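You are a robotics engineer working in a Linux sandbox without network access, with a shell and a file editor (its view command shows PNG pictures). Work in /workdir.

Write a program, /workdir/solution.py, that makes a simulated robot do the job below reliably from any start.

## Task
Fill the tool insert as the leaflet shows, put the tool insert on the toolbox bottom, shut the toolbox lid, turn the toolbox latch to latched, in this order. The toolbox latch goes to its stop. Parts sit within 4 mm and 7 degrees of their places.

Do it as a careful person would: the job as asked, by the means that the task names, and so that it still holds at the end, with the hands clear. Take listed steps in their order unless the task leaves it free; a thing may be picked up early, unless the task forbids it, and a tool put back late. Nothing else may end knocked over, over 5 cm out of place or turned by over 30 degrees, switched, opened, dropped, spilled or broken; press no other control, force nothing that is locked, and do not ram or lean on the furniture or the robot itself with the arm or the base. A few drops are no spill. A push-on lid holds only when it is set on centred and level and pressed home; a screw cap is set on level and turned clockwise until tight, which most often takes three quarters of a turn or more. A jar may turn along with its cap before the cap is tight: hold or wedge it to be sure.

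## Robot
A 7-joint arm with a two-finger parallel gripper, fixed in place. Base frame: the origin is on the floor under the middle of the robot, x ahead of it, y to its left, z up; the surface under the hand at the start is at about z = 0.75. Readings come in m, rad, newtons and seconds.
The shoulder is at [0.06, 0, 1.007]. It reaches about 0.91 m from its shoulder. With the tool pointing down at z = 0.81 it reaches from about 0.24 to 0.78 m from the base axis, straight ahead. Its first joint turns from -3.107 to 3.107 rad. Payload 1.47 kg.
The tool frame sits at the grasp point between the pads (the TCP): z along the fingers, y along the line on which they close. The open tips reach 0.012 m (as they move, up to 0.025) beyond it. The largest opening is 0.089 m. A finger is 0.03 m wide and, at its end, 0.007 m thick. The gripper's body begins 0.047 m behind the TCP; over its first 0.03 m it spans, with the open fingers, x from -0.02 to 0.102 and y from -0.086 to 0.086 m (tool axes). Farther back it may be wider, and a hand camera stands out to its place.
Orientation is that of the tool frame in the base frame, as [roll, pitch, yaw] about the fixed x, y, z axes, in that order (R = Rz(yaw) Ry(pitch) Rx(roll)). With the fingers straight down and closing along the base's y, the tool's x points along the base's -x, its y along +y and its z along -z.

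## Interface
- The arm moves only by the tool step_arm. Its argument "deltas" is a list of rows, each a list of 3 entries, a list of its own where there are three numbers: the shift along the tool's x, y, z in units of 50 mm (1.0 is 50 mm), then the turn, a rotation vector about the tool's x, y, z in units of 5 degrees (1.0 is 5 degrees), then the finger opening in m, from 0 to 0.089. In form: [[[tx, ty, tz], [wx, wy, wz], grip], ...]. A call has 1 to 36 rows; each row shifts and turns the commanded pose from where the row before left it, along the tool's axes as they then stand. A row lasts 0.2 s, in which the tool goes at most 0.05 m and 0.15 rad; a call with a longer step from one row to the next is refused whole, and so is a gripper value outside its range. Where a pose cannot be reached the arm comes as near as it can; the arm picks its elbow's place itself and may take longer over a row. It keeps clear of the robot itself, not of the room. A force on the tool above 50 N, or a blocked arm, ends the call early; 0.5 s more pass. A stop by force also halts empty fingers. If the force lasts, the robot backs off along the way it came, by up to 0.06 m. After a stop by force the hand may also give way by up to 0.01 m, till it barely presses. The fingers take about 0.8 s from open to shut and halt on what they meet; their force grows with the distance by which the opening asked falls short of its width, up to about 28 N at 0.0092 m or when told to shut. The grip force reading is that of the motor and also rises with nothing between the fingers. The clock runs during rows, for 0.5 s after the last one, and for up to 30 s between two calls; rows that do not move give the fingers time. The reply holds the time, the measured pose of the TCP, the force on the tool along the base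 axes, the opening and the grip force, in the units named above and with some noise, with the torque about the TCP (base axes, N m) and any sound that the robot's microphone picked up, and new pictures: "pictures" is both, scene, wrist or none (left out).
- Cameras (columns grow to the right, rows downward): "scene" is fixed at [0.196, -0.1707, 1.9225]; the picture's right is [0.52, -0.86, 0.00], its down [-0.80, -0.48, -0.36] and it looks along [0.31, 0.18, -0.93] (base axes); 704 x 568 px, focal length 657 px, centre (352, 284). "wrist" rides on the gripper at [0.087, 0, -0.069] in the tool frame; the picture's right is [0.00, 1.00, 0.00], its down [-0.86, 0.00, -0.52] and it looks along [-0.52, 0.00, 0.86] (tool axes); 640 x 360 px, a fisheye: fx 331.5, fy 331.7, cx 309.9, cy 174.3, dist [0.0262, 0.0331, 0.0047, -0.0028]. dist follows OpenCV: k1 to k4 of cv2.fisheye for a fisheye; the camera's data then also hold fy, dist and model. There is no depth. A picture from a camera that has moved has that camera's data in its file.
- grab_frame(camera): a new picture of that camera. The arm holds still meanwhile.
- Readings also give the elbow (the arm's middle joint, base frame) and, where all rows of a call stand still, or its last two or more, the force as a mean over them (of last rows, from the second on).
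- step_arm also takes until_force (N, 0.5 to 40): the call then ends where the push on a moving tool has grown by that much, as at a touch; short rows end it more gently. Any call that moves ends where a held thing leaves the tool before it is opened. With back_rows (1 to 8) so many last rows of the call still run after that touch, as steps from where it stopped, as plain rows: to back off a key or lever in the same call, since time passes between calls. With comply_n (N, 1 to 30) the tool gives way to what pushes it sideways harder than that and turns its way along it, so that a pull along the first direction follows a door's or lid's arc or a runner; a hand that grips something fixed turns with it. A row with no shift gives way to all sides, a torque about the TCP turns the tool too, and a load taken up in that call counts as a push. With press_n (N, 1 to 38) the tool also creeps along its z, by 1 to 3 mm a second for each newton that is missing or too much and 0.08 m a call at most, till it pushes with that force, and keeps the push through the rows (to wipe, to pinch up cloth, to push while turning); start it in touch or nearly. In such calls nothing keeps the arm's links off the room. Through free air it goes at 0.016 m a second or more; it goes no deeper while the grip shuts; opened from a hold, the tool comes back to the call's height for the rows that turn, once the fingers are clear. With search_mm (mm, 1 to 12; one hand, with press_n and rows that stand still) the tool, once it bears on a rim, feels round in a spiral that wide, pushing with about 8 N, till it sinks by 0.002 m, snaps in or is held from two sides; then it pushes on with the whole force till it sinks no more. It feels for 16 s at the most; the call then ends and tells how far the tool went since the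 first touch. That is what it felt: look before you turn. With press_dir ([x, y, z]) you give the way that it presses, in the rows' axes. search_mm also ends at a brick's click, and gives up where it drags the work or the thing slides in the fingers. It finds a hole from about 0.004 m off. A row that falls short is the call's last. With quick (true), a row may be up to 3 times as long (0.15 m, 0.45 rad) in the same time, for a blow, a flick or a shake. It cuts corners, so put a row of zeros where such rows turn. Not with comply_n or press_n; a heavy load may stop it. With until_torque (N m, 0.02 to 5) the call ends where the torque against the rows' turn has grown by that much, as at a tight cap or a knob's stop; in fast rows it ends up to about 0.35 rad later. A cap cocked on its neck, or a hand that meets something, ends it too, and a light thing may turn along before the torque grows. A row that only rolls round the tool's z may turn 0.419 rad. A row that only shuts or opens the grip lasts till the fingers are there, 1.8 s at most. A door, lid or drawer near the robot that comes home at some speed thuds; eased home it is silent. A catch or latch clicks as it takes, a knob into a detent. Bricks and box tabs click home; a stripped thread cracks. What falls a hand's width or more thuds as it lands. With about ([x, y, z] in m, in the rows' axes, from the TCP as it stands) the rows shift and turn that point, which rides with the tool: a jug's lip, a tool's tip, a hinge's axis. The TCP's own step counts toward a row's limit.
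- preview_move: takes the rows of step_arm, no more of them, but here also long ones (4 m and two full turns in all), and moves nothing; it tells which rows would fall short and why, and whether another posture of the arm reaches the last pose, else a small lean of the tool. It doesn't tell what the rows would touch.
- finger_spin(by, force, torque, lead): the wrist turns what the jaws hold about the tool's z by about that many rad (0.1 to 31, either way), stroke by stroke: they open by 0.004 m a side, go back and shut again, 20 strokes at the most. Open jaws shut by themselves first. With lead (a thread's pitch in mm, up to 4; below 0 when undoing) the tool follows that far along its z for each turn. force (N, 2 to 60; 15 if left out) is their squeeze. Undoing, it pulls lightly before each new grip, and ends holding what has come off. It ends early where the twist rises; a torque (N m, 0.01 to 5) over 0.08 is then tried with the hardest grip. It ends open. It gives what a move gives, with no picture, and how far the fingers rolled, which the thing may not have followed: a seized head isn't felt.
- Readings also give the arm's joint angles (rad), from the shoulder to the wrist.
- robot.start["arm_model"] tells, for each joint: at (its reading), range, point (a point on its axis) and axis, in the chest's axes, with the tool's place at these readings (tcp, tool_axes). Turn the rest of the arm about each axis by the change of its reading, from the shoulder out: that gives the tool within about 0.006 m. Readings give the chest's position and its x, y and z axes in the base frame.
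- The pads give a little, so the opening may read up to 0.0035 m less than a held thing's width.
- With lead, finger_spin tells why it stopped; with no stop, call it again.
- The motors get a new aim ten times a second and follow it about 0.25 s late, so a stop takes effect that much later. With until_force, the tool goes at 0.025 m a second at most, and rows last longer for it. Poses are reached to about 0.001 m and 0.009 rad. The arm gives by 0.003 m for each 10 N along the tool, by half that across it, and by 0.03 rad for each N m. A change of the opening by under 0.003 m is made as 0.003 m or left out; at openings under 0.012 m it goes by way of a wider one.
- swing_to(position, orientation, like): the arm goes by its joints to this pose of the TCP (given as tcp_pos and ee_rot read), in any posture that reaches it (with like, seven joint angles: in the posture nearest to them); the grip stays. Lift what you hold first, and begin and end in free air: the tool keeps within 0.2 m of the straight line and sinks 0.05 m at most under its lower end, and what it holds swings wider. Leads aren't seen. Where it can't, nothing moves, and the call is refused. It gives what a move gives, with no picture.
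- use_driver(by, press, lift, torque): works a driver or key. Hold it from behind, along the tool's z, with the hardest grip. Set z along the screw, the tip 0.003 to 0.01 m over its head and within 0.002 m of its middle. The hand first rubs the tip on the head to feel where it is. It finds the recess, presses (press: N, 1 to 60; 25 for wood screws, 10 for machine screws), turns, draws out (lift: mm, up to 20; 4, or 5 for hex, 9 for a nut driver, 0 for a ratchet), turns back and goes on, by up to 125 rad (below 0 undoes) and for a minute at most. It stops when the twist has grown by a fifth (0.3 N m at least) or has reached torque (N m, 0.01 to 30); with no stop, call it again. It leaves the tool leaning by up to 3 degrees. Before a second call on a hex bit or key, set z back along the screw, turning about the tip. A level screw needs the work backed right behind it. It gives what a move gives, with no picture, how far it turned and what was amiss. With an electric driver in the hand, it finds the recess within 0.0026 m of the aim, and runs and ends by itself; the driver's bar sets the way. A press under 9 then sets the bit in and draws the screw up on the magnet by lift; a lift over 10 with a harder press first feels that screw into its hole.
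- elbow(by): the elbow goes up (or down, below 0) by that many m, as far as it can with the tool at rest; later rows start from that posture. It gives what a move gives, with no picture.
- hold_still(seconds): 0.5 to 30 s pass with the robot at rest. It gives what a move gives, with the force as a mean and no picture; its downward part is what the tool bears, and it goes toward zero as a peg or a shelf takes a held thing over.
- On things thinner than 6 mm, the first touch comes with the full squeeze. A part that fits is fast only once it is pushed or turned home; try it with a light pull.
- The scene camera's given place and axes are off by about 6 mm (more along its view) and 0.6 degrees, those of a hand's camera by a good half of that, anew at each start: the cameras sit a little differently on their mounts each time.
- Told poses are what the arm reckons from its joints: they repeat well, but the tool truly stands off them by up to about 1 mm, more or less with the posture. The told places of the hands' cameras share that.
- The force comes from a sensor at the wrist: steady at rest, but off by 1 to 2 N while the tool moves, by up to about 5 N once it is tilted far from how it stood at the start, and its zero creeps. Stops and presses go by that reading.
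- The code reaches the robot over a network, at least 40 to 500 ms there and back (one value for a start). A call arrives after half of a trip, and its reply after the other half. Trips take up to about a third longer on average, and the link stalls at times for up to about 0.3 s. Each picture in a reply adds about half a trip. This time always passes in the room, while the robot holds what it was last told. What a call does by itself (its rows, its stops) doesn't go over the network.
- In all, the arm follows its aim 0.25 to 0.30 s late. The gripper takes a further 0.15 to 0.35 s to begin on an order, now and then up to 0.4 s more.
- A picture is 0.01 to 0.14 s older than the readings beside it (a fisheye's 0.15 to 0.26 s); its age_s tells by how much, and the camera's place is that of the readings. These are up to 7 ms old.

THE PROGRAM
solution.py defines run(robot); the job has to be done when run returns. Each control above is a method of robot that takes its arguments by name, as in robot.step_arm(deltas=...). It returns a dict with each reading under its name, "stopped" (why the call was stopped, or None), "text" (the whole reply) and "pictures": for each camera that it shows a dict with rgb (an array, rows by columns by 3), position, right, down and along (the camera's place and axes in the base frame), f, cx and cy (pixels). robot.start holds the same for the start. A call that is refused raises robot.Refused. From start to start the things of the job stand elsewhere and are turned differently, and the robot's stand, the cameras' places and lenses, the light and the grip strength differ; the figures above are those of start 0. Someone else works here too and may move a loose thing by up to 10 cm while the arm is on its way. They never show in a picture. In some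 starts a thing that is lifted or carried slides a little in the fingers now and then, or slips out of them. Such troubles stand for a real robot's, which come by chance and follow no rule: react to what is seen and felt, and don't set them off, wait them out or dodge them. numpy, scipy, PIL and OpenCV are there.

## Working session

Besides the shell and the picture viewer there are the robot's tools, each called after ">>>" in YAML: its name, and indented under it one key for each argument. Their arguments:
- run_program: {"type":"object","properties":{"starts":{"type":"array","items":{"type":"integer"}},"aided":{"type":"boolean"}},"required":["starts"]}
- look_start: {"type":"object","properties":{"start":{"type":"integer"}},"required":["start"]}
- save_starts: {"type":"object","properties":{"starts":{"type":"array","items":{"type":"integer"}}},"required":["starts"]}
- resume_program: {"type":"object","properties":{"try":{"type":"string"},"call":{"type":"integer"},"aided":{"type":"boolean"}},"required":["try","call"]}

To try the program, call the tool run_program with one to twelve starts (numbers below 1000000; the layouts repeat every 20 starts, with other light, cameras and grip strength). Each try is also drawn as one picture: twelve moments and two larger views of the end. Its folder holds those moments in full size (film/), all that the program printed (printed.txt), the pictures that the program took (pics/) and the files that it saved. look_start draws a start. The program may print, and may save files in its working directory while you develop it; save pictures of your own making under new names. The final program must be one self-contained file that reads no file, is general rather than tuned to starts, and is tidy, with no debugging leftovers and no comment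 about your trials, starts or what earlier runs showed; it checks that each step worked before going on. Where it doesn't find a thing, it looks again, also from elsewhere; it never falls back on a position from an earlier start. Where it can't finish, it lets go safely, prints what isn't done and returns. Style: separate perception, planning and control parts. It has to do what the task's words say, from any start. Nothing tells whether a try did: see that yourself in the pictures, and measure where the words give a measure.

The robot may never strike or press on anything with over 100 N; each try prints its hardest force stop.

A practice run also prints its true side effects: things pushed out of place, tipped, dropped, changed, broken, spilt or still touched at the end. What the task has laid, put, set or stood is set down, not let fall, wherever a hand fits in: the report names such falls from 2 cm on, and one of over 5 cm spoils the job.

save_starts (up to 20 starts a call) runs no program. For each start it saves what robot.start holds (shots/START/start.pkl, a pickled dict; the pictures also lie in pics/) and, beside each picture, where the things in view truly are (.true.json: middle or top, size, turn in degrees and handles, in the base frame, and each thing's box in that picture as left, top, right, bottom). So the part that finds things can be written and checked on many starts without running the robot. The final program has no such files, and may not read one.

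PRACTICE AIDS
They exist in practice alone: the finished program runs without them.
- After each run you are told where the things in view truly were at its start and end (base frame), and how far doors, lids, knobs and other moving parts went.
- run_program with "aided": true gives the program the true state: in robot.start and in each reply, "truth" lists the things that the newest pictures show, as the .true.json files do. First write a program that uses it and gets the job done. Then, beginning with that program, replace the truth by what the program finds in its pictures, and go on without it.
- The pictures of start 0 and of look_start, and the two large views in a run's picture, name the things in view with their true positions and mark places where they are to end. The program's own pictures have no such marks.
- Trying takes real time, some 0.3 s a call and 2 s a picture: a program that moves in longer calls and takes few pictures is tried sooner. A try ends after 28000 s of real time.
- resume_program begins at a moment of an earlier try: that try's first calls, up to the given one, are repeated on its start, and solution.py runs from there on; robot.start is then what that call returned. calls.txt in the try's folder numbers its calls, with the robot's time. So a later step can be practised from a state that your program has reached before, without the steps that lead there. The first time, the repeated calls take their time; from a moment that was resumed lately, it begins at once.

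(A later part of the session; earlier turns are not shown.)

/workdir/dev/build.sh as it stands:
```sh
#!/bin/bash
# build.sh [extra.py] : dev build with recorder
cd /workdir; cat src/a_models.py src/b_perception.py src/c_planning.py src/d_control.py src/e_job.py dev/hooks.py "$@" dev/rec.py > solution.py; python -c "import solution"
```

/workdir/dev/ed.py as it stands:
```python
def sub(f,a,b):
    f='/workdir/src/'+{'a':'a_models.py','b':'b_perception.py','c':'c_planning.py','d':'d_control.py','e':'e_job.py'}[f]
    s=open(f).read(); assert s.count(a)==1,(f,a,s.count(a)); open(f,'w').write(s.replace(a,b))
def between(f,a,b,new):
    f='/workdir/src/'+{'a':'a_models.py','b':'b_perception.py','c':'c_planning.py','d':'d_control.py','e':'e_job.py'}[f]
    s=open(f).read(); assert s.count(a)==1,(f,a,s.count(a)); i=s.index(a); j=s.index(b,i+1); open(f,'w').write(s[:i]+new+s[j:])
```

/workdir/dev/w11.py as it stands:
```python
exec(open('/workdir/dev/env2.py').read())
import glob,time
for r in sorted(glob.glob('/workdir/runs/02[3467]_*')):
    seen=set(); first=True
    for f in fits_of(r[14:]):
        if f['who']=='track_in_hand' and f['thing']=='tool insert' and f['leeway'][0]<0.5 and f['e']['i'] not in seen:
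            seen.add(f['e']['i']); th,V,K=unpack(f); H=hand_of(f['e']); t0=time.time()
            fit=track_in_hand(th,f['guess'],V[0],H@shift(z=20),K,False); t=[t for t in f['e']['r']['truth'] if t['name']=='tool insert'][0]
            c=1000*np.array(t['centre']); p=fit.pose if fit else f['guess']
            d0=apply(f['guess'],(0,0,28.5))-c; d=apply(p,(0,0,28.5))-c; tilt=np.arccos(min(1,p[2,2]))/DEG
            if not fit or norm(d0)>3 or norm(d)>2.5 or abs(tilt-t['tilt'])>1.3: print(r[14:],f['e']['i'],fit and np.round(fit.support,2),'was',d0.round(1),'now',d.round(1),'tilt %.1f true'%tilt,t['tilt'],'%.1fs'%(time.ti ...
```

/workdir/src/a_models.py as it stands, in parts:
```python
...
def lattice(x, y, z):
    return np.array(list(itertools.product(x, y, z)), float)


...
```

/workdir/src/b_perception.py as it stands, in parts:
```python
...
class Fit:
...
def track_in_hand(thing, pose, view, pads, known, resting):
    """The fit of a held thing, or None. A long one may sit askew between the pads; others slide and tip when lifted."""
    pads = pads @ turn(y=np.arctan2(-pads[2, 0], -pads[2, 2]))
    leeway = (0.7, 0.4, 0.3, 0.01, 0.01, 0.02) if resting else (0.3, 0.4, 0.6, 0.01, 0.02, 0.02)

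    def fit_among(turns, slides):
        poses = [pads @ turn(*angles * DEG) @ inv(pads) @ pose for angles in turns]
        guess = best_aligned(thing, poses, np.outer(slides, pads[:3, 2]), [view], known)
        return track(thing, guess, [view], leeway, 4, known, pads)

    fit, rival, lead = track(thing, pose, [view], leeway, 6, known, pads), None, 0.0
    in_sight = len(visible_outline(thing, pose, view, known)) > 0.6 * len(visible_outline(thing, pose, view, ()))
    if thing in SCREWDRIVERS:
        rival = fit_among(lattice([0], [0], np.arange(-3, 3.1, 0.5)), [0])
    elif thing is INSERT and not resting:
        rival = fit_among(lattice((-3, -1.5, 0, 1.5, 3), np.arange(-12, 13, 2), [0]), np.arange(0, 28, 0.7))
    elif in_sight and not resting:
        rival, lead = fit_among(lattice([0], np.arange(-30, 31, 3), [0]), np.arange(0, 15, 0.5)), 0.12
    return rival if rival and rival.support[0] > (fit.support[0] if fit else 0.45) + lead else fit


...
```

```bash
cd /workdir; time python dev/w11.py; python - <<'E'
exec(open('/workdir/dev/ed.py').read())
sub('b',"""        rival = fit_among(lattice((-3, -1.5, 0, 1.5, 3), np.arange(-12, 13, 2), [0]), np.arange(0, 28, 0.7))
""","""        rival, lead = fit_among(lattice((-3, -1.5, 0, 1.5, 3), np.arange(-12, 13, 2), [0]), np.arange(0, 28, 0.7)), 0.06
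""")
E
cat src/a_models.py src/b_perception.py src/c_planning.py src/d_control.py src/e_job.py | awk 'length>120' ; cat dev/env.py | head -20; echo ----; python dev/w11.py
```

```text
023_start63 291 [0.81] was [ 2.5 -0.4  0.5] now [ 2.4 -0.6  0.7] tilt 0.4 true 0 1.2s
023_start63 293 [0.81] was [2.8 0.1 1.2] now [2.7 0.3 1.3] tilt 0.1 true 0 1.2s
023_start81 293 [0.78] was [1.2 1.1 5.3] now [-0.1  1.2 -0.8] tilt 2.5 true 1 1.2s
023_start81 295 [0.81] was [ 0.3  1.  -0. ] now [0.  0.9 0.4] tilt 0.3 true 2 1.2s
023_start90 290 [0.68] was [ 1.8 -1.1  0.4] now [ 0.5 -0.3 -0.7] tilt 2.8 true 0 1.2s
023_start90 292 [0.76] was [ 0.5 -1.1 -0.8] now [ 0.3 -1.2 -0.4] tilt 0.9 true 3 1.2s
023_start96 298 [0.8] was [ 0.6 -1.4  0.4] now [-0.5 -0.2  0. ] tilt 1.6 true 0 1.2s
024_start115 351 [0.74] was [ 0.7 -1.1  5.1] now [ 0.6  0.  -1.6] tilt 2.4 true 1 1.2s
024_start88 307 [0.83] was [ 2.3 -1.5 -0.1] now [ 2.2 -1.4 -0.2] tilt 0.3 true 0 1.2s
024_start91 330 [0.68] was [0.9 0.3 3.7] now [-0.6 -0.2  1.2] tilt 1.4 true 0 1.2s
024_start95 312 [0.76] was [1.5 0.  0.6] now [0.1 0.6 0. ] tilt 2.1 true 0 1.2s
024_start95 314 [0.8] was [-0.2  0.3  0.1] now [-0.3  0.2  0.3] tilt 0.5 true 2 1.2s
024_start98 300 [0.81] was [-0.6 -0.1 11.8] now [-0.4 -0.   1.2] tilt 1.0 true 1 1.2s
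026_start119 414 [0.83] was [ 0.1 -0.   8. ] now [-0.2  0.3  0.8] tilt 0.6 true 1 1.3s
026_start122 380 [0.79] was [-0.5  0.5  0.1] now [0.4 0.4 0.4] tilt 1.9 true 0 1.2s
026_start122 382 [0.78] was [-0.   0.4  0.2] now [0.4 0.8 0.4] tilt 0.2 true 2 1.2s
026_start126 392 [0.79] was [0.2 0.7 7.5] now [ 0.3  0.7 -0. ] tilt 0.1 true 1 1.3s
026_start134 315 [0.81] was [ 2.5 -1.2 -0. ] now [ 2.4 -1.3 -0.1] tilt 0.2 true 0 1.2s
026_start136 300 [0.75] was [1.4 0.6 0.8] now [0.1 0.5 0.3] tilt 2.1 true 0 1.3s
026_start136 302 [0.82] was [ 0.6  0.4 -0.2] now [0.4 0.4 0.1] tilt 0.3 true 2 1.3s
026_start87 321 [0.72] was [-0.4  0.2 -0.4] now [ 0.1 -0.7  0.9] tilt 1.9 true 0 1.3s
026_start87 323 [0.78] was [ 0.4 -1.   1.2] now [ 0.7 -1.1  1. ] tilt 0.7 true 2 1.2s
026_start88 316 [0.77] was [ 2.4 -0.9  4.9] now [ 1.8 -1.7  1.3] tilt 1.3 true 1 1.3s
026_start88 318 [0.86] was [ 2.3 -1.8  2.9] now [ 2.6 -2.   0.6] tilt 0.4 true 1 1.3s
027_start147 415 [0.58] was [ 3.7 -3.  22.2] now [ 0.9 -0.6 -1.1] tilt 10.9 true 7 1.3s
027_start147 419 [0.7] was [-4.5  0.9 19.1] now [-1.4  0.1 -0.5] tilt 10.4 true 8 1.2s
027_start147 421 [0.64] was [-4.3  0.8 19.2] now [-1.2  0.2 -1.5] tilt 10.7 true 8 1.2s
027_start147 425 [0.61] was [-4.3  0.8 18.6] now [-1.4  0.2 -1.2] tilt 10.2 true 7 1.2s
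027_start147 427 [0.59] was [-4.3  1.1 18.5] now [-1.8  0.6 -1.2] tilt 9.7 true 7 1.2s
027_start147 431 [0.67] was [-3.8  1.1 19.1] now [-1.3  0.6 -0.1] tilt 8.2 true 7 1.1s
027_start147 433 [0.65] was [-3.3  0.7 19. ] now [-0.7  0.3 -0.1] tilt 8.2 true 7 1.2s
027_start153 320 [0.68] was [ 0.5 -1.   3.2] now [-0.5  0.3  0.5] tilt 2.1 true 0 1.2s
import sys,time
sys.path.insert(0,'/workdir/dev')
from data import *
exec(''.join(open('/workdir/src/'+f).read() for f in ('a_models.py','b_perception.py','c_planning.py')))
exec(open('/workdir/dev/truthlib.py').read())
np.set_printoptions(precision=2,suppress=True,linewidth=170)
RUNS=['012_start2','012_start17']+['013_start%d'%i for i in (24,39,21,23,27,28,31,38)]
def hand_of(e): return frame(Rotation.from_euler('xyz',e['r']['ee_rot']).as_matrix(),1000*np.array(e['r']['tcp_pos']))
def view(e,cam): 
    v=View(pic(e),cam,hand_of(e),1000*e['r']['finger_gap']); v.e=e; return v
def setup(run,verbose=False,cal=True):
    L=load_log(run); E=[e for e in L if 'file' in e]; cam=Camera(); cam.balance([pic(e) for e in E if e['tag']=='survey'][:3])
    T=true_poses([e for e in E if e['tag']=='cal'][0]['truth'])
    if not cal: return E,cam,T
    V=[view(e,cam) for e in E if e['tag']=='cal']
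    f=fit_outline(INSERT,T[INSERT],V,(20,20,0.5,0,0,0.3),14,mount_leeway=(4,4,4,.01,.01,.01))
    if verbose: print(run,cam.gains,np.array(f.support),f.samples,apply(inv(T[INSERT]),f.pose[:3,3]),round(wrap(heading_of(f.pose)-heading_of(T[INSERT]))/DEG,2),'mount',cam.mount[:3,3],turn_vector(cam.mount)/DEG)
    T[INSERT]=f.pose
    return E,cam,T
def views(E,cam,t): return [view(e,cam) for e in E if e['tag']==t]
----
023_start63 291 [0.8] was [ 2.5 -0.4  0.5] now [ 2.4 -0.6  0.7] tilt 0.4 true 0 1.2s
023_start63 293 [0.81] was [2.8 0.1 1.2] now [2.7 0.3 1.3] tilt 0.1 true 0 1.2s
023_start81 293 [0.78] was [1.2 1.1 5.3] now [-0.1  1.2 -0.8] tilt 2.5 true 1 1.2s
023_start81 295 [0.8] was [ 0.3  1.  -0. ] now [0.  0.9 0.4] tilt 0.3 true 2 1.2s
023_start90 290 [0.68] was [ 1.8 -1.1  0.4] now [ 0.5 -0.3 -0.7] tilt 2.8 true 0 1.2s
023_start90 292 [0.74] was [ 0.5 -1.1 -0.8] now [ 0.3 -1.2 -0.3] tilt 0.9 true 3 1.1s
023_start96 298 [0.8] was [ 0.6 -1.4  0.4] now [-0.5 -0.2  0. ] tilt 1.6 true 0 1.2s
024_start115 351 [0.74] was [ 0.7 -1.1  5.1] now [ 0.6  0.  -1.6] tilt 2.4 true 1 1.2s
024_start88 307 [0.83] was [ 2.3 -1.5 -0.1] now [ 2.2 -1.4 -0.2] tilt 0.3 true 0 1.1s
024_start91 330 [0.67] was [0.9 0.3 3.7] now [-0.9 -0.4  2.2] tilt 1.3 true 0 1.3s
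024_start95 312 [0.76] was [1.5 0.  0.6] now [0.1 0.6 0. ] tilt 2.1 true 0 1.2s
024_start95 314 [0.8] was [-0.2  0.3  0.1] now [-0.3  0.2  0.3] tilt 0.5 true 2 1.2s
024_start98 300 [0.81] was [-0.6 -0.1 11.8] now [-0.4 -0.   1.2] tilt 1.0 true 1 1.2s
026_start119 414 [0.83] was [ 0.1 -0.   8. ] now [-0.2  0.3  0.8] tilt 0.6 true 1 1.2s
026_start122 380 [0.79] was [-0.5  0.5  0.1] now [0.4 0.4 0.4] tilt 1.9 true 0 1.2s
026_start122 382 [0.77] was [-0.   0.4  0.2] now [0.4 0.8 0.4] tilt 0.2 true 2 1.2s
026_start126 392 [0.79] was [0.2 0.7 7.5] now [ 0.3  0.7 -0. ] tilt 0.1 true 1 1.2s
026_start134 315 [0.81] was [ 2.5 -1.2 -0. ] now [ 2.4 -1.3 -0.1] tilt 0.2 true 0 1.1s
026_start136 300 [0.75] was [1.4 0.6 0.8] now [0.1 0.5 0.3] tilt 2.1 true 0 1.2s
026_start136 302 [0.81] was [ 0.6  0.4 -0.2] now [0.4 0.4 0.1] tilt 0.3 true 2 1.2s
026_start87 321 [0.72] was [-0.4  0.2 -0.4] now [ 0.1 -0.7  0.9] tilt 1.9 true 0 1.3s
026_start87 323 [0.78] was [ 0.4 -1.   1.2] now [ 0.7 -1.1  1. ] tilt 0.7 true 2 1.3s
026_start88 316 [0.74] was [ 2.4 -0.9  4.9] now [ 1.7 -1.9  2.3] tilt 1.3 true 1 1.3s
026_start88 318 [0.82] was [ 2.3 -1.8  2.9] now [ 2.5 -2.1  1.4] tilt 0.4 true 1 1.2s
027_start147 415 [0.58] was [ 3.7 -3.  22.2] now [ 0.9 -0.6 -1.1] tilt 10.9 true 7 1.2s
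027_start147 419 [0.7] was [-4.5  0.9 19.1] now [-1.4  0.1 -0.5] tilt 10.4 true 8 1.2s
027_start147 421 [0.64] was [-4.3  0.8 19.2] now [-1.2  0.2 -1.5] tilt 10.7 true 8 1.2s
027_start147 425 [0.61] was [-4.3  0.8 18.6] now [-1.4  0.2 -1.2] tilt 10.2 true 7 1.2s
027_start147 427 [0.59] was [-4.3  1.1 18.5] now [-1.8  0.6 -1.2] tilt 9.7 true 7 1.2s
027_start147 431 [0.67] was [-3.8  1.1 19.1] now [-1.3  0.6 -0.1] tilt 8.2 true 7 1.2s
027_start147 433 [0.65] was [-3.3  0.7 19. ] now [-0.7  0.3 -0.1] tilt 8.2 true 7 1.2s
027_start153 320 [0.68] was [ 0.5 -1.   3.2] now [-0.5  0.3  0.5] tilt 2.1 true 0 1.2s
real	2m1.225s
user	2m1.181s
sys	0m0.168s
```

```bash
cd /workdir; python - <<'E'
exec(open('/workdir/dev/ed.py').read())
sub('b',"""        rival, lead = fit_among(lattice((-3, -1.5, 0, 1.5, 3), np.arange(-12, 13, 2), [0]), np.arange(0, 28, 0.7)), 0.06
""","""        rival = fit_among(lattice((-3, -1.5, 0, 1.5, 3), np.arange(-12, 13, 2), [0]), np.arange(0, 28, 0.7))
""")
E
cp -r src src_old10; dev/build.sh; md5sum solution.py
```

```text
8eafadd0112cc7fa9db09b2736ce3eec  solution.py
```

>>> run_program:
  starts: [147,174,179,162,160,164,166,169,171,173,176,178]
  aided: true

```text
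start 147: the program ran to its end; ended at 1371 s after 496 calls; force stops 0; side effects: none; picture: runs/028_start147/film.png
truly, at the start (base frame, m): tool insert middle [0.596, -0.009, 0.782], turned -92.0 degrees; big cross-head screwdriver middle [0.515, -0.226, 0.76], turned -79.0 degrees; mains tester screwdriver middle [0.664, -0.267, 0.756], turned -40.0 degrees; slim flat screwdriver middle [0.535, -0.403, 0.755], turned 78.0 degrees; slim cross-head screwdriver middle [0.674, -0.452, 0.755], turned 71.0 degrees; red wrench socket middle [0.763, -0.005, 0.771], turned -124.0 degrees; yellow wrench socket middle [0.692, 0.051, 0.771], turned -90.0 degrees; green wrench socket middle [0.748, -0.041, 0.771], turned -90.0 degrees; white wrench socket middle [0.692, -0.041, 0.771], turned -90.0 degrees; purple wrench socket middle [0.748, 0.051, 0.771], turned -90.0 degrees; pink wrench socket middle [0.706, 0.021, 0.771], turned -3.0 degrees; toolbox bottom top [0.627, 0.293, 0.754], turned -107.0 degrees; toolbox lid middle [0.767, 0.251, 0.897], turned to 120.0 degrees (shut 0.0, open 120.0); toolbox latch middle [0.564, 0.312, 0.81], turned to 160.0 degrees (shut 0.0, open 160.0)
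truly, at the end (base frame, m): toolbox lid middle [0.639, 0.29, 0.871], turned to -0.0 degrees (shut 0.0, open 120.0); toolbox latch middle [0.561, 0.315, 0.846], turned to -0.0 degrees (shut 0.0, open 160.0); toolbox handle middle [0.666, 0.281, 0.88], turned to -0.0 degrees (shut 0.0, open 90.0); toolbox middle [0.635, 0.291, 0.797], turned -108.0 degrees
truly, parts that move: toolbox lid turns from 0 (shut) to 120 (open) degrees: 120 at the start, -0 to 120 on the way, -0 at the end; toolbox latch turns from 0 (shut) to 160 (open) degrees: 160 at the start, -0 to 160 on the way, -0 at the end; right tray link turns from 0 (shut) to 120 (open) degrees: 120 at the start, -0 to 120 on the way, -0 at the end; toolbox tray turns from 0 (shut) to 120 (open) degrees: 120 at the start, -0 to 120 on the way, -0 at the end; tester flag label turns from 0 (shut) to 170 (open) degrees: 4 at the start, -3.9 to 4.1 on the way, -3.4 at the end; left tray link turns from 0 (shut) to 120 (open) degrees: 120 at the start, 120 to 120 on the way, 120 at the end; toolbox handle turns from 0 (shut) to 90 (open) degrees: -0 at the start, -0 to -0 on the way, -0 at the end
Setback: the views of the tool insert don't agree
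Setback: the red socket slipped out of the fingers
Done.

start 174: the program ran to its end; ended at 1053 s after 378 calls; force stops 0; side effects: none; picture: runs/028_start174/film.png
truly, at the start (base frame, m): tool insert middle [0.584, 0.093, 0.782], turned -87.0 degrees; big cross-head screwdriver middle [0.532, -0.142, 0.76], turned -73.0 degrees; mains tester screwdriver middle [0.656, -0.136, 0.756], turned -55.0 degrees; slim flat screwdriver middle [0.621, -0.27, 0.755], turned -157.0 degrees; slim cross-head screwdriver middle [0.542, -0.348, 0.755], turned 12.0 degrees; red wrench socket middle [0.729, 0.119, 0.771], turned -15.0 degrees; yellow wrench socket middle [0.699, 0.154, 0.771], turned -93.0 degrees; green wrench socket middle [0.751, 0.06, 0.771], turned -93.0 degrees; white wrench socket middle [0.695, 0.062, 0.771], turned -93.0 degrees; purple wrench socket middle [0.755, 0.151, 0.771], turned -93.0 degrees; pink wrench socket middle [0.697, 0.108, 0.771], turned -93.0 degrees; toolbox bottom top [0.639, 0.391, 0.754], turned -97.0 degrees; toolbox lid middle [0.784, 0.373, 0.897], turned to 120.0 degrees (shut 0.0, open 120.0); toolbox latch middle [0.574, 0.399, 0.81], turned to 160.0 degrees (shut 0.0, open 160.0)
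truly, at the end (base frame, m): toolbox lid middle [0.652, 0.388, 0.871], turned to -0.0 degrees (shut 0.0, open 120.0); toolbox latch middle [0.572, 0.399, 0.846], turned to -0.0 degrees (shut 0.0, open 160.0); toolbox handle middle [0.681, 0.384, 0.88], turned to -0.0 degrees (shut 0.0, open 90.0); toolbox middle [0.649, 0.389, 0.797], turned -97.0 degrees
truly, parts that move: toolbox lid turns from 0 (shut) to 120 (open) degrees: 120 at the start, -0 to 120 on the way, -0 at the end; toolbox latch turns from 0 (shut) to 160 (open) degrees: 160 at the start, -0 to 160 on the way, -0 at the end; right tray link turns from 0 (shut) to 120 (open) degrees: 120 at the start, -0 to 120 on the way, -0 at the end; toolbox tray turns from 0 (shut) to 120 (open) degrees: 120 at the start, -0 to 120 on the way, -0 at the end; tester flag label turns from 0 (shut) to 170 (open) degrees: 4 at the start, 1.9 to 4.2 on the way, 1.9 at the end; toolbox handle turns from 0 (shut) to 90 (open) degrees: -0 at the start, -0 to -0 on the way, -0 at the end
Done.

start 179: the program ran to its end; ended at 1434 s after 481 calls; force stops 0; side effects: none; picture: runs/028_start179/film.png
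truly, at the start (base frame, m): tool insert middle [0.585, -0.029, 0.782], turned -90.0 degrees; big cross-head screwdriver middle [0.517, -0.246, 0.76], turned -58.0 degrees; mains tester screwdriver middle [0.672, -0.228, 0.756], turned -67.0 degrees; slim flat screwdriver middle [0.654, -0.358, 0.755], turned -22.0 degrees; slim cross-head screwdriver middle [0.577, -0.507, 0.755], turned 2.0 degrees; red wrench socket middle [0.671, -0.083, 0.771], turned 169.0 degrees; yellow wrench socket middle [0.692, 0.001, 0.771], turned -90.0 degrees; green wrench socket middle [0.748, -0.091, 0.771], turned -90.0 degrees; white wrench socket middle [0.707, -0.083, 0.771], turned 32.0 degrees; purple wrench socket middle [0.748, 0.001, 0.771], turned -90.0 degrees; pink wrench socket middle [0.651, -0.046, 0.759], turned 89.0 degrees; toolbox bottom top [0.623, 0.271, 0.754], turned -99.0 degrees; toolbox lid middle [0.767, 0.247, 0.897], turned to 120.0 degrees (shut 0.0, open 120.0); toolbox latch middle [0.558, 0.281, 0.81], turned to 160.0 degrees (shut 0.0, open 160.0)
truly, at the end (base frame, m): toolbox lid middle [0.634, 0.267, 0.871], turned to -0.0 degrees (shut 0.0, open 120.0); toolbox latch middle [0.554, 0.28, 0.846], turned to -0.0 degrees (shut 0.0, open 160.0); toolbox handle middle [0.663, 0.262, 0.88], turned to -0.0 degrees (shut 0.0, open 90.0); toolbox middle [0.631, 0.267, 0.797], turned -99.0 degrees
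truly, parts that move: toolbox lid turns from 0 (shut) to 120 (open) degrees: 120 at the start, -0 to 120 on the way, -0 at the end; toolbox latch turns from 0 (shut) to 160 (open) degrees: 160 at the start, -0 to 160 on the way, -0 at the end; toolbox tray turns from 0 (shut) to 120 (open) degrees: 120 at the start, -0 to 120 on the way, -0 at the end; right tray link turns from 0 (shut) to 120 (open) degrees: 120 at the start, -0 to 120 on the way, -0 at the end; tester flag label turns from 0 (shut) to 170 (open) degrees: 4 at the start, -2.4 to 4.1 on the way, -2.4 at the end; left tray link turns from 0 (shut) to 120 (open) degrees: 120 at the start, 120 to 120 on the way, 120 at the end; toolbox handle turns from 0 (shut) to 90 (open) degrees: -0 at the start, -0 to -0 on the way, -0 at the end
Setback: the slim cross-head screwdriver slipped out of the fingers
Setback: the fingers didn't get hold of the slim cross-head screwdriver
Setback: the fingers didn't get hold of the slim cross-head screwdriver
Setback: the fingers didn't get hold of the slim cross-head screwdriver
Done.

start 162: the program ran to its end; ended at 1089 s after 406 calls; force stops 0; side effects: none; picture: runs/028_start162/film.png
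truly, at the start (base frame, m): tool insert middle [0.527, 0.045, 0.782], turned 90.0 degrees; big cross-head screwdriver middle [0.502, -0.182, 0.76], turned -93.0 degrees; mains tester screwdriver middle [0.574, -0.19, 0.756], turned -73.0 degrees; slim flat screwdriver middle [0.459, -0.279, 0.755], turned 94.0 degrees; slim cross-head screwdriver middle [0.585, -0.398, 0.755], turned 35.0 degrees; red wrench socket middle [0.698, 0.055, 0.771], turned -90.0 degrees; yellow wrench socket middle [0.656, 0.046, 0.771], turned -173.0 degrees; green wrench socket middle [0.719, 0.009, 0.771], turned 134.0 degrees; white wrench socket middle [0.623, 0.022, 0.771], turned -10.0 degrees; purple wrench socket middle [0.74, 0.102, 0.758], turned 91.0 degrees; pink wrench socket middle [0.673, 0.085, 0.771], turned 21.0 degrees; toolbox bottom top [0.589, 0.385, 0.754], turned -100.0 degrees; toolbox lid middle [0.732, 0.359, 0.897], turned to 120.0 degrees (shut 0.0, open 120.0); toolbox latch middle [0.524, 0.396, 0.81], turned to 160.0 degrees (shut 0.0, open 160.0); right tray link middle [0.618, 0.247, 0.851], turned to 120.0 degrees (shut 0.0, open 120.0)
truly, at the end (base frame, m): toolbox lid middle [0.602, 0.382, 0.871], turned to -0.0 degrees (shut 0.0, open 120.0); toolbox latch middle [0.522, 0.396, 0.846], turned to -0.0 degrees (shut 0.0, open 160.0); toolbox handle middle [0.631, 0.377, 0.88], turned to -0.0 degrees (shut 0.0, open 90.0); toolbox middle [0.599, 0.383, 0.797], turned -100.0 degrees
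truly, parts that move: toolbox lid turns from 0 (shut) to 120 (open) degrees: 120 at the start, -0 to 120 on the way, -0 at the end; toolbox latch turns from 0 (shut) to 160 (open) degrees: 160 at the start, -0 to 160 on the way, -0 at the end; right tray link turns from 0 (shut) to 120 (open) degrees: 120 at the start, -0 to 120 on the way, -0 at the end; toolbox tray turns from 0 (shut) to 120 (open) degrees: 120 at the start, -0 to 120 on the way, -0 at the end; tester flag label turns from 0 (shut) to 170 (open) degrees: 4 at the start, -4.3 to 4.1 on the way, -3.9 at the end; left tray link turns from 0 (shut) to 120 (open) degrees: 120 at the start, -0 to 120 on the way, -0 at the end; toolbox handle turns from 0 (shut) to 90 (open) degrees: -0 at the start, -0 to -0 on the way, -0 at the end
Done.

start 160: the program ran to its end; ended at 1007 s after 360 calls; force stops 0; side effects: none; picture: runs/028_start160/film.png
truly, at the start (base frame, m): tool insert middle [0.482, 0.04, 0.782], turned -17.0 degrees; big cross-head screwdriver middle [0.495, -0.257, 0.76], turned -97.0 degrees; mains tester screwdriver middle [0.589, -0.204, 0.756], turned -58.0 degrees; slim flat screwdriver middle [0.622, -0.36, 0.755], turned -75.0 degrees; slim cross-head screwdriver middle [0.499, -0.47, 0.755], turned 47.0 degrees; red wrench socket middle [0.681, 0.008, 0.771], turned 12.0 degrees; yellow wrench socket middle [0.667, 0.046, 0.771], turned 28.0 degrees; green wrench socket middle [0.698, -0.041, 0.771], turned -90.0 degrees; white wrench socket middle [0.642, -0.041, 0.771], turned -90.0 degrees; purple wrench socket middle [0.718, 0.011, 0.771], turned 109.0 degrees; pink wrench socket middle [0.642, 0.005, 0.771], turned -90.0 degrees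; toolbox bottom top [0.545, 0.333, 0.754], turned -106.0 degrees; toolbox lid middle [0.685, 0.293, 0.897], turned to 120.0 degrees (shut 0.0, open 120.0); toolbox latch middle [0.481, 0.35, 0.81], turned to 160.0 degrees (shut 0.0, open 160.0); tester flag label middle [0.581, -0.23, 0.754], turned to 4.0 degrees (shut 0.0, open 170.0)
truly, at the end (base frame, m): toolbox lid middle [0.555, 0.329, 0.871], turned to -0.0 degrees (shut 0.0, open 120.0); toolbox latch middle [0.476, 0.351, 0.846], turned to -0.0 degrees (shut 0.0, open 160.0); toolbox handle middle [0.583, 0.321, 0.88], turned to -0.0 degrees (shut 0.0, open 90.0); toolbox middle [0.552, 0.33, 0.797], turned -106.0 degrees
truly, parts that move: toolbox lid turns from 0 (shut) to 120 (open) degrees: 120 at the start, -0 to 120 on the way, -0 at the end; toolbox latch turns from 0 (shut) to 160 (open) degrees: 160 at the start, -0 to 160 on the way, -0 at the end; tester flag label turns from 0 (shut) to 170 (open) degrees: 4 at the start, -2.5 to 4.1 on the way, -2.3 at the end; right tray link turns from 0 (shut) to 120 (open) degrees: 120 at the start, -0 to 120 on the way, -0 at the end; toolbox tray turns from 0 (shut) to 120 (open) degrees: 120 at the start, -0 to 120 on the way, -0 at the end; left tray link turns from 0 (shut) to 120 (open) degrees: 120 at the start, 120 to 120 on the way, 120 at the end; toolbox handle turns from 0 (shut) to 90 (open) degrees: -0 at the start, -0 to -0 on the way, -0 at the end
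Done.

start 164: the program ran to its end; ended at 1068 s after 387 calls; force stops 0; side effects: none; picture: runs/028_start164/film.png
truly, at the start (base frame, m): tool insert middle [0.484, -0.34, 0.782], turned -129.0 degrees; big cross-head screwdriver middle [0.28, -0.447, 0.76], turned -100.0 degrees; mains tester screwdriver middle [0.435, -0.524, 0.756], turned -133.0 degrees; slim flat screwdriver middle [0.321, -0.581, 0.755], turned 49.0 degrees; slim cross-head screwdriver middle [0.123, -0.643, 0.755], turned -34.0 degrees; red wrench socket middle [0.603, -0.455, 0.771], turned -135.0 degrees; yellow wrench socket middle [0.586, -0.37, 0.771], turned -71.0 degrees; green wrench socket middle [0.571, -0.487, 0.771], turned -135.0 degrees; white wrench socket middle [0.552, -0.463, 0.771], turned 27.0 degrees; purple wrench socket middle [0.586, -0.428, 0.771], turned 139.0 degrees; pink wrench socket middle [0.547, -0.404, 0.771], turned 140.0 degrees; toolbox lid middle [0.833, -0.26, 0.897], turned to 120.0 degrees (shut 0.0, open 120.0); toolbox latch middle [0.685, -0.108, 0.81], turned to 160.0 degrees (shut 0.0, open 160.0)
truly, at the end (base frame, m): toolbox lid middle [0.742, -0.168, 0.871], turned to -0.0 degrees (shut 0.0, open 120.0); toolbox latch middle [0.685, -0.11, 0.846], turned to -0.0 degrees (shut 0.0, open 160.0); toolbox handle middle [0.762, -0.189, 0.88], turned to -0.0 degrees (shut 0.0, open 90.0); toolbox middle [0.739, -0.166, 0.797], turned -136.0 degrees
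truly, parts that move: toolbox lid turns from 0 (shut) to 120 (open) degrees: 120 at the start, 0 to 120 on the way, -0 at the end; toolbox latch turns from 0 (shut) to 160 (open) degrees: 160 at the start, -0 to 160 on the way, -0 at the end; right tray link turns from 0 (shut) to 120 (open) degrees: 120 at the start, -0 to 120 on the way, -0 at the end; toolbox tray turns from 0 (shut) to 120 (open) degrees: 120 at the start, 0 to 120 on the way, -0 at the end; tester flag label turns from 0 (shut) to 170 (open) degrees: 4 at the start, -7.4 to 4.1 on the way, -7 at the end; left tray link turns from 0 (shut) to 120 (open) degrees: 120 at the start, -0 to 120 on the way, -0 at the end; toolbox handle turns from 0 (shut) to 90 (open) degrees: -0 at the start, -0 to -0 on the way, -0 at the end
Done.

start 166: the program ran to its end; ended at 1000 s after 376 calls; force stops 0; side effects: none; picture: runs/028_start166/film.png
truly, at the start (base frame, m): tool insert middle [0.529, 0.008, 0.782], turned -83.0 degrees; big cross-head screwdriver middle [0.491, -0.21, 0.76], turned -78.0 degrees; mains tester screwdriver middle [0.619, -0.248, 0.756], turned -73.0 degrees; slim flat screwdriver middle [0.489, -0.421, 0.755], turned 45.0 degrees; slim cross-head screwdriver middle [0.631, -0.493, 0.755], turned 39.0 degrees; red wrench socket middle [0.698, 0.005, 0.771], turned -90.0 degrees; yellow wrench socket middle [0.642, 0.051, 0.771], turned -90.0 degrees; green wrench socket middle [0.698, -0.041, 0.771], turned -90.0 degrees; white wrench socket middle [0.631, -0.039, 0.771], turned -110.0 degrees; purple wrench socket middle [0.698, 0.051, 0.771], turned -90.0 degrees; pink wrench socket middle [0.642, 0.005, 0.771], turned -90.0 degrees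; toolbox bottom top [0.566, 0.331, 0.754], turned -63.0 degrees; toolbox lid middle [0.696, 0.398, 0.897], turned to 120.0 degrees (shut 0.0, open 120.0); toolbox latch middle [0.507, 0.301, 0.81], turned to 160.0 degrees (shut 0.0, open 160.0)
truly, at the end (base frame, m): toolbox lid middle [0.575, 0.341, 0.871], turned to -0.0 degrees (shut 0.0, open 120.0); toolbox latch middle [0.502, 0.304, 0.846], turned to -0.0 degrees (shut 0.0, open 160.0); toolbox handle middle [0.601, 0.353, 0.88], turned to -0.0 degrees (shut 0.0, open 90.0); toolbox middle [0.572, 0.339, 0.797], turned -64.0 degrees
truly, parts that move: toolbox lid turns from 0 (shut) to 120 (open) degrees: 120 at the start, -0 to 120 on the way, -0 at the end; toolbox latch turns from 0 (shut) to 160 (open) degrees: 160 at the start, -0 to 160 on the way, -0 at the end; toolbox tray turns from 0 (shut) to 120 (open) degrees: 120 at the start, -0 to 120 on the way, -0 at the end; right tray link turns from 0 (shut) to 120 (open) degrees: 120 at the start, 120 to 120 on the way, 120 at the end; tester flag label turns from 0 (shut) to 170 (open) degrees: 4 at the start, -3.3 to 4.1 on the way, -2.6 at the end; left tray link turns from 0 (shut) to 120 (open) degrees: 120 at the start, -0 to 120 on the way, -0 at the end; toolbox handle turns from 0 (shut) to 90 (open) degrees: -0 at the start, -0 to -0 on the way, -0 at the end
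Done.

start 169: the program ran to its end; ended at 592 s after 250 calls; force stops 0; side effects: none; picture: runs/028_start169/film.png
truly, at the start (base frame, m): tool insert middle [0.578, -0.099, 0.782], turned -83.0 degrees; big cross-head screwdriver middle [0.538, -0.32, 0.76], turned -72.0 degrees; mains tester screwdriver middle [0.627, -0.327, 0.756], turned -76.0 degrees; slim flat screwdriver middle [0.587, -0.49, 0.755], turned 89.0 degrees; slim cross-head screwdriver middle [0.538, -0.539, 0.755], turned 71.0 degrees; red wrench socket middle [0.749, -0.086, 0.771], turned -116.0 degrees; yellow wrench socket middle [0.692, -0.049, 0.771], turned -90.0 degrees; green wrench socket middle [0.748, -0.141, 0.771], turned -90.0 degrees; white wrench socket middle [0.692, -0.141, 0.771], turned -90.0 degrees; purple wrench socket middle [0.748, -0.049, 0.771], turned -90.0 degrees; pink wrench socket middle [0.692, -0.095, 0.771], turned -90.0 degrees; toolbox bottom top [0.633, 0.23, 0.754], turned -118.0 degrees; toolbox lid middle [0.761, 0.16, 0.897], turned to 120.0 degrees (shut 0.0, open 120.0); toolbox latch middle [0.574, 0.261, 0.81], turned to 160.0 degrees (shut 0.0, open 160.0)
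truly, at the end (base frame, m): tool insert middle [0.587, -0.096, 0.782], turned -82.0 degrees; big cross-head screwdriver middle [0.55, -0.071, 0.77], turned -82.0 degrees; mains tester screwdriver middle [0.582, -0.079, 0.769], turned 98.0 degrees; slim flat screwdriver middle [0.6, -0.053, 0.768], turned -82.0 degrees; slim cross-head screwdriver middle [0.625, -0.071, 0.768], turned 98.0 degrees; red wrench socket middle [0.749, -0.086, 0.771], turned -116.0 degrees; yellow wrench socket middle [0.692, -0.049, 0.771], turned -90.0 degrees; green wrench socket middle [0.557, -0.177, 0.766], turned 168.0 degrees; white wrench socket middle [0.692, -0.141, 0.771], turned -90.0 degrees; pink wrench socket middle [0.692, -0.095, 0.771], turned -90.0 degrees; toolbox bottom top [0.633, 0.23, 0.754], turned -118.0 degrees; toolbox lid middle [0.761, 0.16, 0.897], turned to 120.0 degrees (shut 0.0, open 120.0); toolbox latch middle [0.574, 0.261, 0.81], turned to 160.0 degrees (shut 0.0, open 160.0); tester flag label middle [0.599, -0.058, 0.771], turned to -7.2 degrees (shut 0.0, open 170.0); socket board middle [0.72, -0.095, 0.754], turned -90.0 degrees; right tray link middle [0.617, 0.09, 0.851], turned to 120.0 degrees (shut 0.0, open 120.0)
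truly, parts that move: toolbox lid turns from 0 (shut) to 120 (open) degrees: 120 at the start, 120 to 120 on the way, 120 at the end; toolbox latch turns from 0 (shut) to 160 (open) degrees: 160 at the start, 160 to 160 on the way, 160 at the end; toolbox tray turns from 0 (shut) to 120 (open) degrees: 120 at the start, 120 to 120 on the way, 120 at the end; right tray link turns from 0 (shut) to 120 (open) degrees: 120 at the start, 120 to 120 on the way, 120 at the end; left tray link turns from 0 (shut) to 120 (open) degrees: 120 at the start, 120 to 120 on the way, 120 at the end; tester flag label turns from 0 (shut) to 170 (open) degrees: 4 at the start, -7.2 to 4.1 on the way, -7.2 at the end
Setback: the tool insert isn't where it was
Setback: the tool insert isn't where it was
Setback: the tool insert isn't where it was
Setback: the tool insert isn't where it was
Setback: the tool insert isn't where it was
Setback: the tool insert isn't where it was
Setback: the tool insert isn't where it was
Setback: the tool insert isn't where it was
Setback: the tool insert isn't where it was
Setback: the tool insert isn't where it was
Setback: the tool insert isn't where it was
Setback: the tool insert isn't where it was
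Not done: filling the tool insert, putting the insert into the toolbox, shutting the lid, latching the toolbox (the tool insert isn't where it was).

start 171: the program ran to its end; ended at 985 s after 381 calls; force stops 0; side effects: none; picture: runs/028_start171/film.png
truly, at the start (base frame, m): tool insert middle [0.525, 0.104, 0.782], turned -84.0 degrees; big cross-head screwdriver middle [0.464, -0.12, 0.76], turned -72.0 degrees; mains tester screwdriver middle [0.605, -0.099, 0.756], turned -32.0 degrees; slim flat screwdriver middle [0.611, -0.269, 0.755], turned 93.0 degrees; slim cross-head screwdriver middle [0.611, -0.386, 0.755], turned 12.0 degrees; red wrench socket middle [0.698, 0.105, 0.771], turned -90.0 degrees; yellow wrench socket middle [0.642, 0.151, 0.771], turned -90.0 degrees; green wrench socket middle [0.687, 0.07, 0.771], turned -72.0 degrees; white wrench socket middle [0.642, 0.059, 0.771], turned -90.0 degrees; purple wrench socket middle [0.698, 0.151, 0.771], turned -90.0 degrees; pink wrench socket middle [0.642, 0.105, 0.771], turned -90.0 degrees; toolbox bottom top [0.559, 0.421, 0.754], turned -114.0 degrees; toolbox lid middle [0.693, 0.363, 0.897], turned to 120.0 degrees (shut 0.0, open 120.0); toolbox latch middle [0.499, 0.448, 0.81], turned to 160.0 degrees (shut 0.0, open 160.0); right tray link middle [0.555, 0.281, 0.851], turned to 120.0 degrees (shut 0.0, open 120.0)
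truly, at the end (base frame, m): toolbox lid middle [0.569, 0.414, 0.871], turned to -0.0 degrees (shut 0.0, open 120.0); toolbox latch middle [0.494, 0.447, 0.846], turned to -0.0 degrees (shut 0.0, open 160.0); toolbox handle middle [0.595, 0.402, 0.88], turned to -0.0 degrees (shut 0.0, open 90.0); toolbox middle [0.566, 0.415, 0.797], turned -114.0 degrees
truly, parts that move: toolbox lid turns from 0 (shut) to 120 (open) degrees: 120 at the start, -0 to 120 on the way, -0 at the end; toolbox latch turns from 0 (shut) to 160 (open) degrees: 160 at the start, -0 to 160 on the way, -0 at the end; right tray link turns from 0 (shut) to 120 (open) degrees: 120 at the start, -0 to 120 on the way, -0 at the end; toolbox tray turns from 0 (shut) to 120 (open) degrees: 120 at the start, -0 to 120 on the way, -0 at the end; tester flag label turns from 0 (shut) to 170 (open) degrees: 4 at the start, -4.2 to 4.1 on the way, -3.8 at the end; toolbox handle turns from 0 (shut) to 90 (open) degrees: 0.1 at the start, -0 to 0.1 on the way, -0 at the end; left tray link turns from 0 (shut) to 120 (open) degrees: 120 at the start, -0 to 120 on the way, -0 at the end
Done.

start 173: the program ran to its end; ended at 1151 s after 419 calls; force stops 0; side effects: none; picture: runs/028_start173/film.png
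truly, at the start (base frame, m): tool insert middle [0.538, 0.008, 0.782], turned -83.0 degrees; big cross-head screwdriver middle [0.496, -0.227, 0.76], turned -80.0 degrees; mains tester screwdriver middle [0.599, -0.238, 0.756], turned -50.0 degrees; slim flat screwdriver middle [0.503, -0.404, 0.755], turned 63.0 degrees; slim cross-head screwdriver middle [0.634, -0.46, 0.755], turned 69.0 degrees; red wrench socket middle [0.698, 0.005, 0.771], turned -90.0 degrees; yellow wrench socket middle [0.642, 0.051, 0.771], turned -90.0 degrees; green wrench socket middle [0.698, -0.041, 0.771], turned -90.0 degrees; white wrench socket middle [0.642, -0.041, 0.771], turned -90.0 degrees; purple wrench socket middle [0.671, 0.047, 0.771], turned 91.0 degrees; pink wrench socket middle [0.668, 0.015, 0.771], turned -7.0 degrees; toolbox bottom top [0.563, 0.324, 0.754], turned -94.0 degrees; toolbox lid middle [0.709, 0.313, 0.897], turned to 120.0 degrees (shut 0.0, open 120.0); toolbox latch middle [0.498, 0.329, 0.81], turned to 160.0 degrees (shut 0.0, open 160.0); right tray link middle [0.606, 0.191, 0.851], turned to 120.0 degrees (shut 0.0, open 120.0)
truly, at the end (base frame, m): toolbox lid middle [0.575, 0.322, 0.871], turned to -0.0 degrees (shut 0.0, open 120.0); toolbox latch middle [0.494, 0.328, 0.846], turned to -0.0 degrees (shut 0.0, open 160.0); toolbox handle middle [0.604, 0.319, 0.88], turned to -0.0 degrees (shut 0.0, open 90.0); toolbox middle [0.572, 0.322, 0.797], turned -94.0 degrees
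truly, parts that move: toolbox lid turns from 0 (shut) to 120 (open) degrees: 120 at the start, -0 to 120 on the way, -0 at the end; toolbox latch turns from 0 (shut) to 160 (open) degrees: 160 at the start, -0 to 160 on the way, -0 at the end; right tray link turns from 0 (shut) to 120 (open) degrees: 120 at the start, -0 to 120 on the way, -0 at the end; toolbox tray turns from 0 (shut) to 120 (open) degrees: 120 at the start, -0 to 120 on the way, -0 at the end; tester flag label turns from 0 (shut) to 170 (open) degrees: 4 at the start, -3.2 to 4.1 on the way, -2.8 at the end; left tray link turns from 0 (shut) to 120 (open) degrees: 120 at the start, 120 to 120 on the way, 120 at the end; toolbox handle turns from 0 (shut) to 90 (open) degrees: -0 at the start, -0 to -0 on the way, -0 at the end
Setback: the fingers didn't get hold of the slim cross-head screwdriver
Setback: the slim cross-head screwdriver slipped out of the fingers
Setback: the pink socket slipped out of the fingers
Done.

start 176: the program ran to its end; ended at 950 s after 373 calls; force stops 0; side effects: none; picture: runs/028_start176/film.png
truly, at the start (base frame, m): tool insert middle [0.574, 0.039, 0.782], turned -84.0 degrees; big cross-head screwdriver middle [0.512, -0.211, 0.76], turned -69.0 degrees; mains tester screwdriver middle [0.627, -0.189, 0.756], turned -42.0 degrees; slim flat screwdriver middle [0.545, -0.351, 0.755], turned 167.0 degrees; slim cross-head screwdriver middle [0.599, -0.453, 0.755], turned 62.0 degrees; red wrench socket middle [0.748, 0.005, 0.771], turned -90.0 degrees; yellow wrench socket middle [0.692, 0.051, 0.771], turned -90.0 degrees; green wrench socket middle [0.748, -0.041, 0.771], turned -90.0 degrees; white wrench socket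 middle [0.692, -0.041, 0.771], turned -90.0 degrees; purple wrench socket middle [0.767, 0.047, 0.771], turned -90.0 degrees; pink wrench socket middle [0.692, 0.005, 0.771], turned -90.0 degrees; toolbox bottom top [0.617, 0.344, 0.754], turned -86.0 degrees; toolbox lid middle [0.763, 0.354, 0.897], turned to 120.0 degrees (shut 0.0, open 120.0); toolbox latch middle [0.551, 0.34, 0.81], turned to 160.0 degrees (shut 0.0, open 160.0); right tray link middle [0.679, 0.218, 0.851], turned to 120.0 degrees (shut 0.0, open 120.0); toolbox tray middle [0.71, 0.355, 0.866], turned to 120.0 degrees (shut 0.0, open 120.0)
truly, at the end (base frame, m): toolbox lid middle [0.63, 0.35, 0.871], turned to -0.0 degrees (shut 0.0, open 120.0); toolbox latch middle [0.548, 0.345, 0.846], turned to -0.0 degrees (shut 0.0, open 160.0); toolbox handle middle [0.659, 0.351, 0.88], turned to -0.0 degrees (shut 0.0, open 90.0); toolbox middle [0.626, 0.349, 0.797], turned -87.0 degrees
truly, parts that move: toolbox lid turns from 0 (shut) to 120 (open) degrees: 120 at the start, -0 to 120 on the way, -0 at the end; toolbox latch turns from 0 (shut) to 160 (open) degrees: 160 at the start, -0 to 160 on the way, -0 at the end; right tray link turns from 0 (shut) to 120 (open) degrees: 120 at the start, -0 to 120 on the way, -0 at the end; toolbox tray turns from 0 (shut) to 120 (open) degrees: 120 at the start, -0 to 120 on the way, -0 at the end; tester flag label turns from 0 (shut) to 170 (open) degrees: 4 at the start, -4.8 to 4.1 on the way, -4.4 at the end; left tray link turns from 0 (shut) to 120 (open) degrees: 120 at the start, -0 to 120 on the way, -0 at the end; toolbox handle turns from 0 (shut) to 90 (open) degrees: -0 at the start, -0 to -0 on the way, -0 at the end
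Done.

start 178: the program ran to its end; ended at 990 s after 367 calls; force stops 0; side effects: none; picture: runs/028_start178/film.png
truly, at the start (base frame, m): tool insert middle [0.53, -0.063, 0.782], turned -37.0 degrees; big cross-head screwdriver middle [0.523, -0.28, 0.76], turned -84.0 degrees; mains tester screwdriver middle [0.679, -0.33, 0.756], turned -41.0 degrees; slim flat screwdriver middle [0.607, -0.465, 0.755], turned 32.0 degrees; slim cross-head screwdriver middle [0.589, -0.528, 0.755], turned 20.0 degrees; red wrench socket middle [0.737, -0.042, 0.771], turned 108.0 degrees; yellow wrench socket middle [0.674, 0.005, 0.771], turned -58.0 degrees; green wrench socket middle [0.745, -0.077, 0.771], turned -92.0 degrees; white wrench socket middle [0.689, -0.075, 0.771], turned -92.0 degrees; purple wrench socket middle [0.738, 0.001, 0.771], turned -144.0 degrees; pink wrench socket middle [0.691, -0.029, 0.771], turned -92.0 degrees; toolbox bottom top [0.603, 0.295, 0.754], turned -73.0 degrees; toolbox lid middle [0.743, 0.337, 0.897], turned to 120.0 degrees (shut 0.0, open 120.0); toolbox latch middle [0.54, 0.275, 0.81], turned to 160.0 degrees (shut 0.0, open 160.0); right tray link middle [0.692, 0.185, 0.851], turned to 120.0 degrees (shut 0.0, open 120.0)
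truly, at the end (base frame, m): tool insert middle [0.523, -0.056, 0.782], turned -38.0 degrees; big cross-head screwdriver middle [0.479, -0.064, 0.77], turned -38.0 degrees; mains tester screwdriver middle [0.505, -0.046, 0.769], turned 142.0 degrees; slim flat screwdriver middle [0.501, -0.015, 0.768], turned -38.0 degrees; slim cross-head screwdriver middle [0.531, -0.012, 0.768], turned 142.0 degrees; red wrench socket middle [0.597, -0.072, 0.766], turned -152.0 degrees; yellow wrench socket middle [0.577, -0.098, 0.766], turned -105.0 degrees; green wrench socket middle [0.441, -0.179, 0.762], turned 5.0 degrees; white wrench socket middle [0.689, -0.075, 0.771], turned -92.0 degrees; purple wrench socket middle [0.738, 0.001, 0.771], turned -144.0 degrees; pink wrench socket middle [0.577, -0.118, 0.762], turned 169.0 degrees; toolbox bottom top [0.603, 0.295, 0.754], turned -73.0 degrees; toolbox lid middle [0.743, 0.337, 0.897], turned to 120.0 degrees (shut 0.0, open 120.0); toolbox latch middle [0.54, 0.275, 0.81], turned to 160.0 degrees (shut 0.0, open 160.0); tester flag label middle [0.502, -0.019, 0.774], turned to -16.2 degrees (shut 0.0, open 170.0); socket board middle [0.719, -0.03, 0.754], turned -92.0 degrees
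truly, parts that move: toolbox lid turns from 0 (shut) to 120 (open) degrees: 120 at the start, 120 to 120 on the way, 120 at the end; toolbox latch turns from 0 (shut) to 160 (open) degrees: 160 at the start, 160 to 160 on the way, 160 at the end; right tray link turns from 0 (shut) to 120 (open) degrees: 120 at the start, 120 to 120 on the way, 120 at the end; toolbox tray turns from 0 (shut) to 120 (open) degrees: 120 at the start, 120 to 120 on the way, 120 at the end; tester flag label turns from 0 (shut) to 170 (open) degrees: 4 at the start, -16.4 to 4.1 on the way, -16.2 at the end
Setback: the pink socket slipped out of the fingers
Setback: the hand was stopped on its way
Setback: the hand was stopped on its way
Setback: the fingers didn't get hold of the green socket
Setback: the fingers didn't get hold of the green socket
Setback: the fingers have no room
Setback: the pink socket isn't where it was
Setback: the tool insert isn't where it was
Setback: the tool insert isn't where it was
Setback: the tool insert isn't where it was
Setback: the tool insert isn't where it was
Not done: filling the tool insert, putting the insert into the toolbox, shutting the lid, latching the toolbox (the tool insert isn't where it was).
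```

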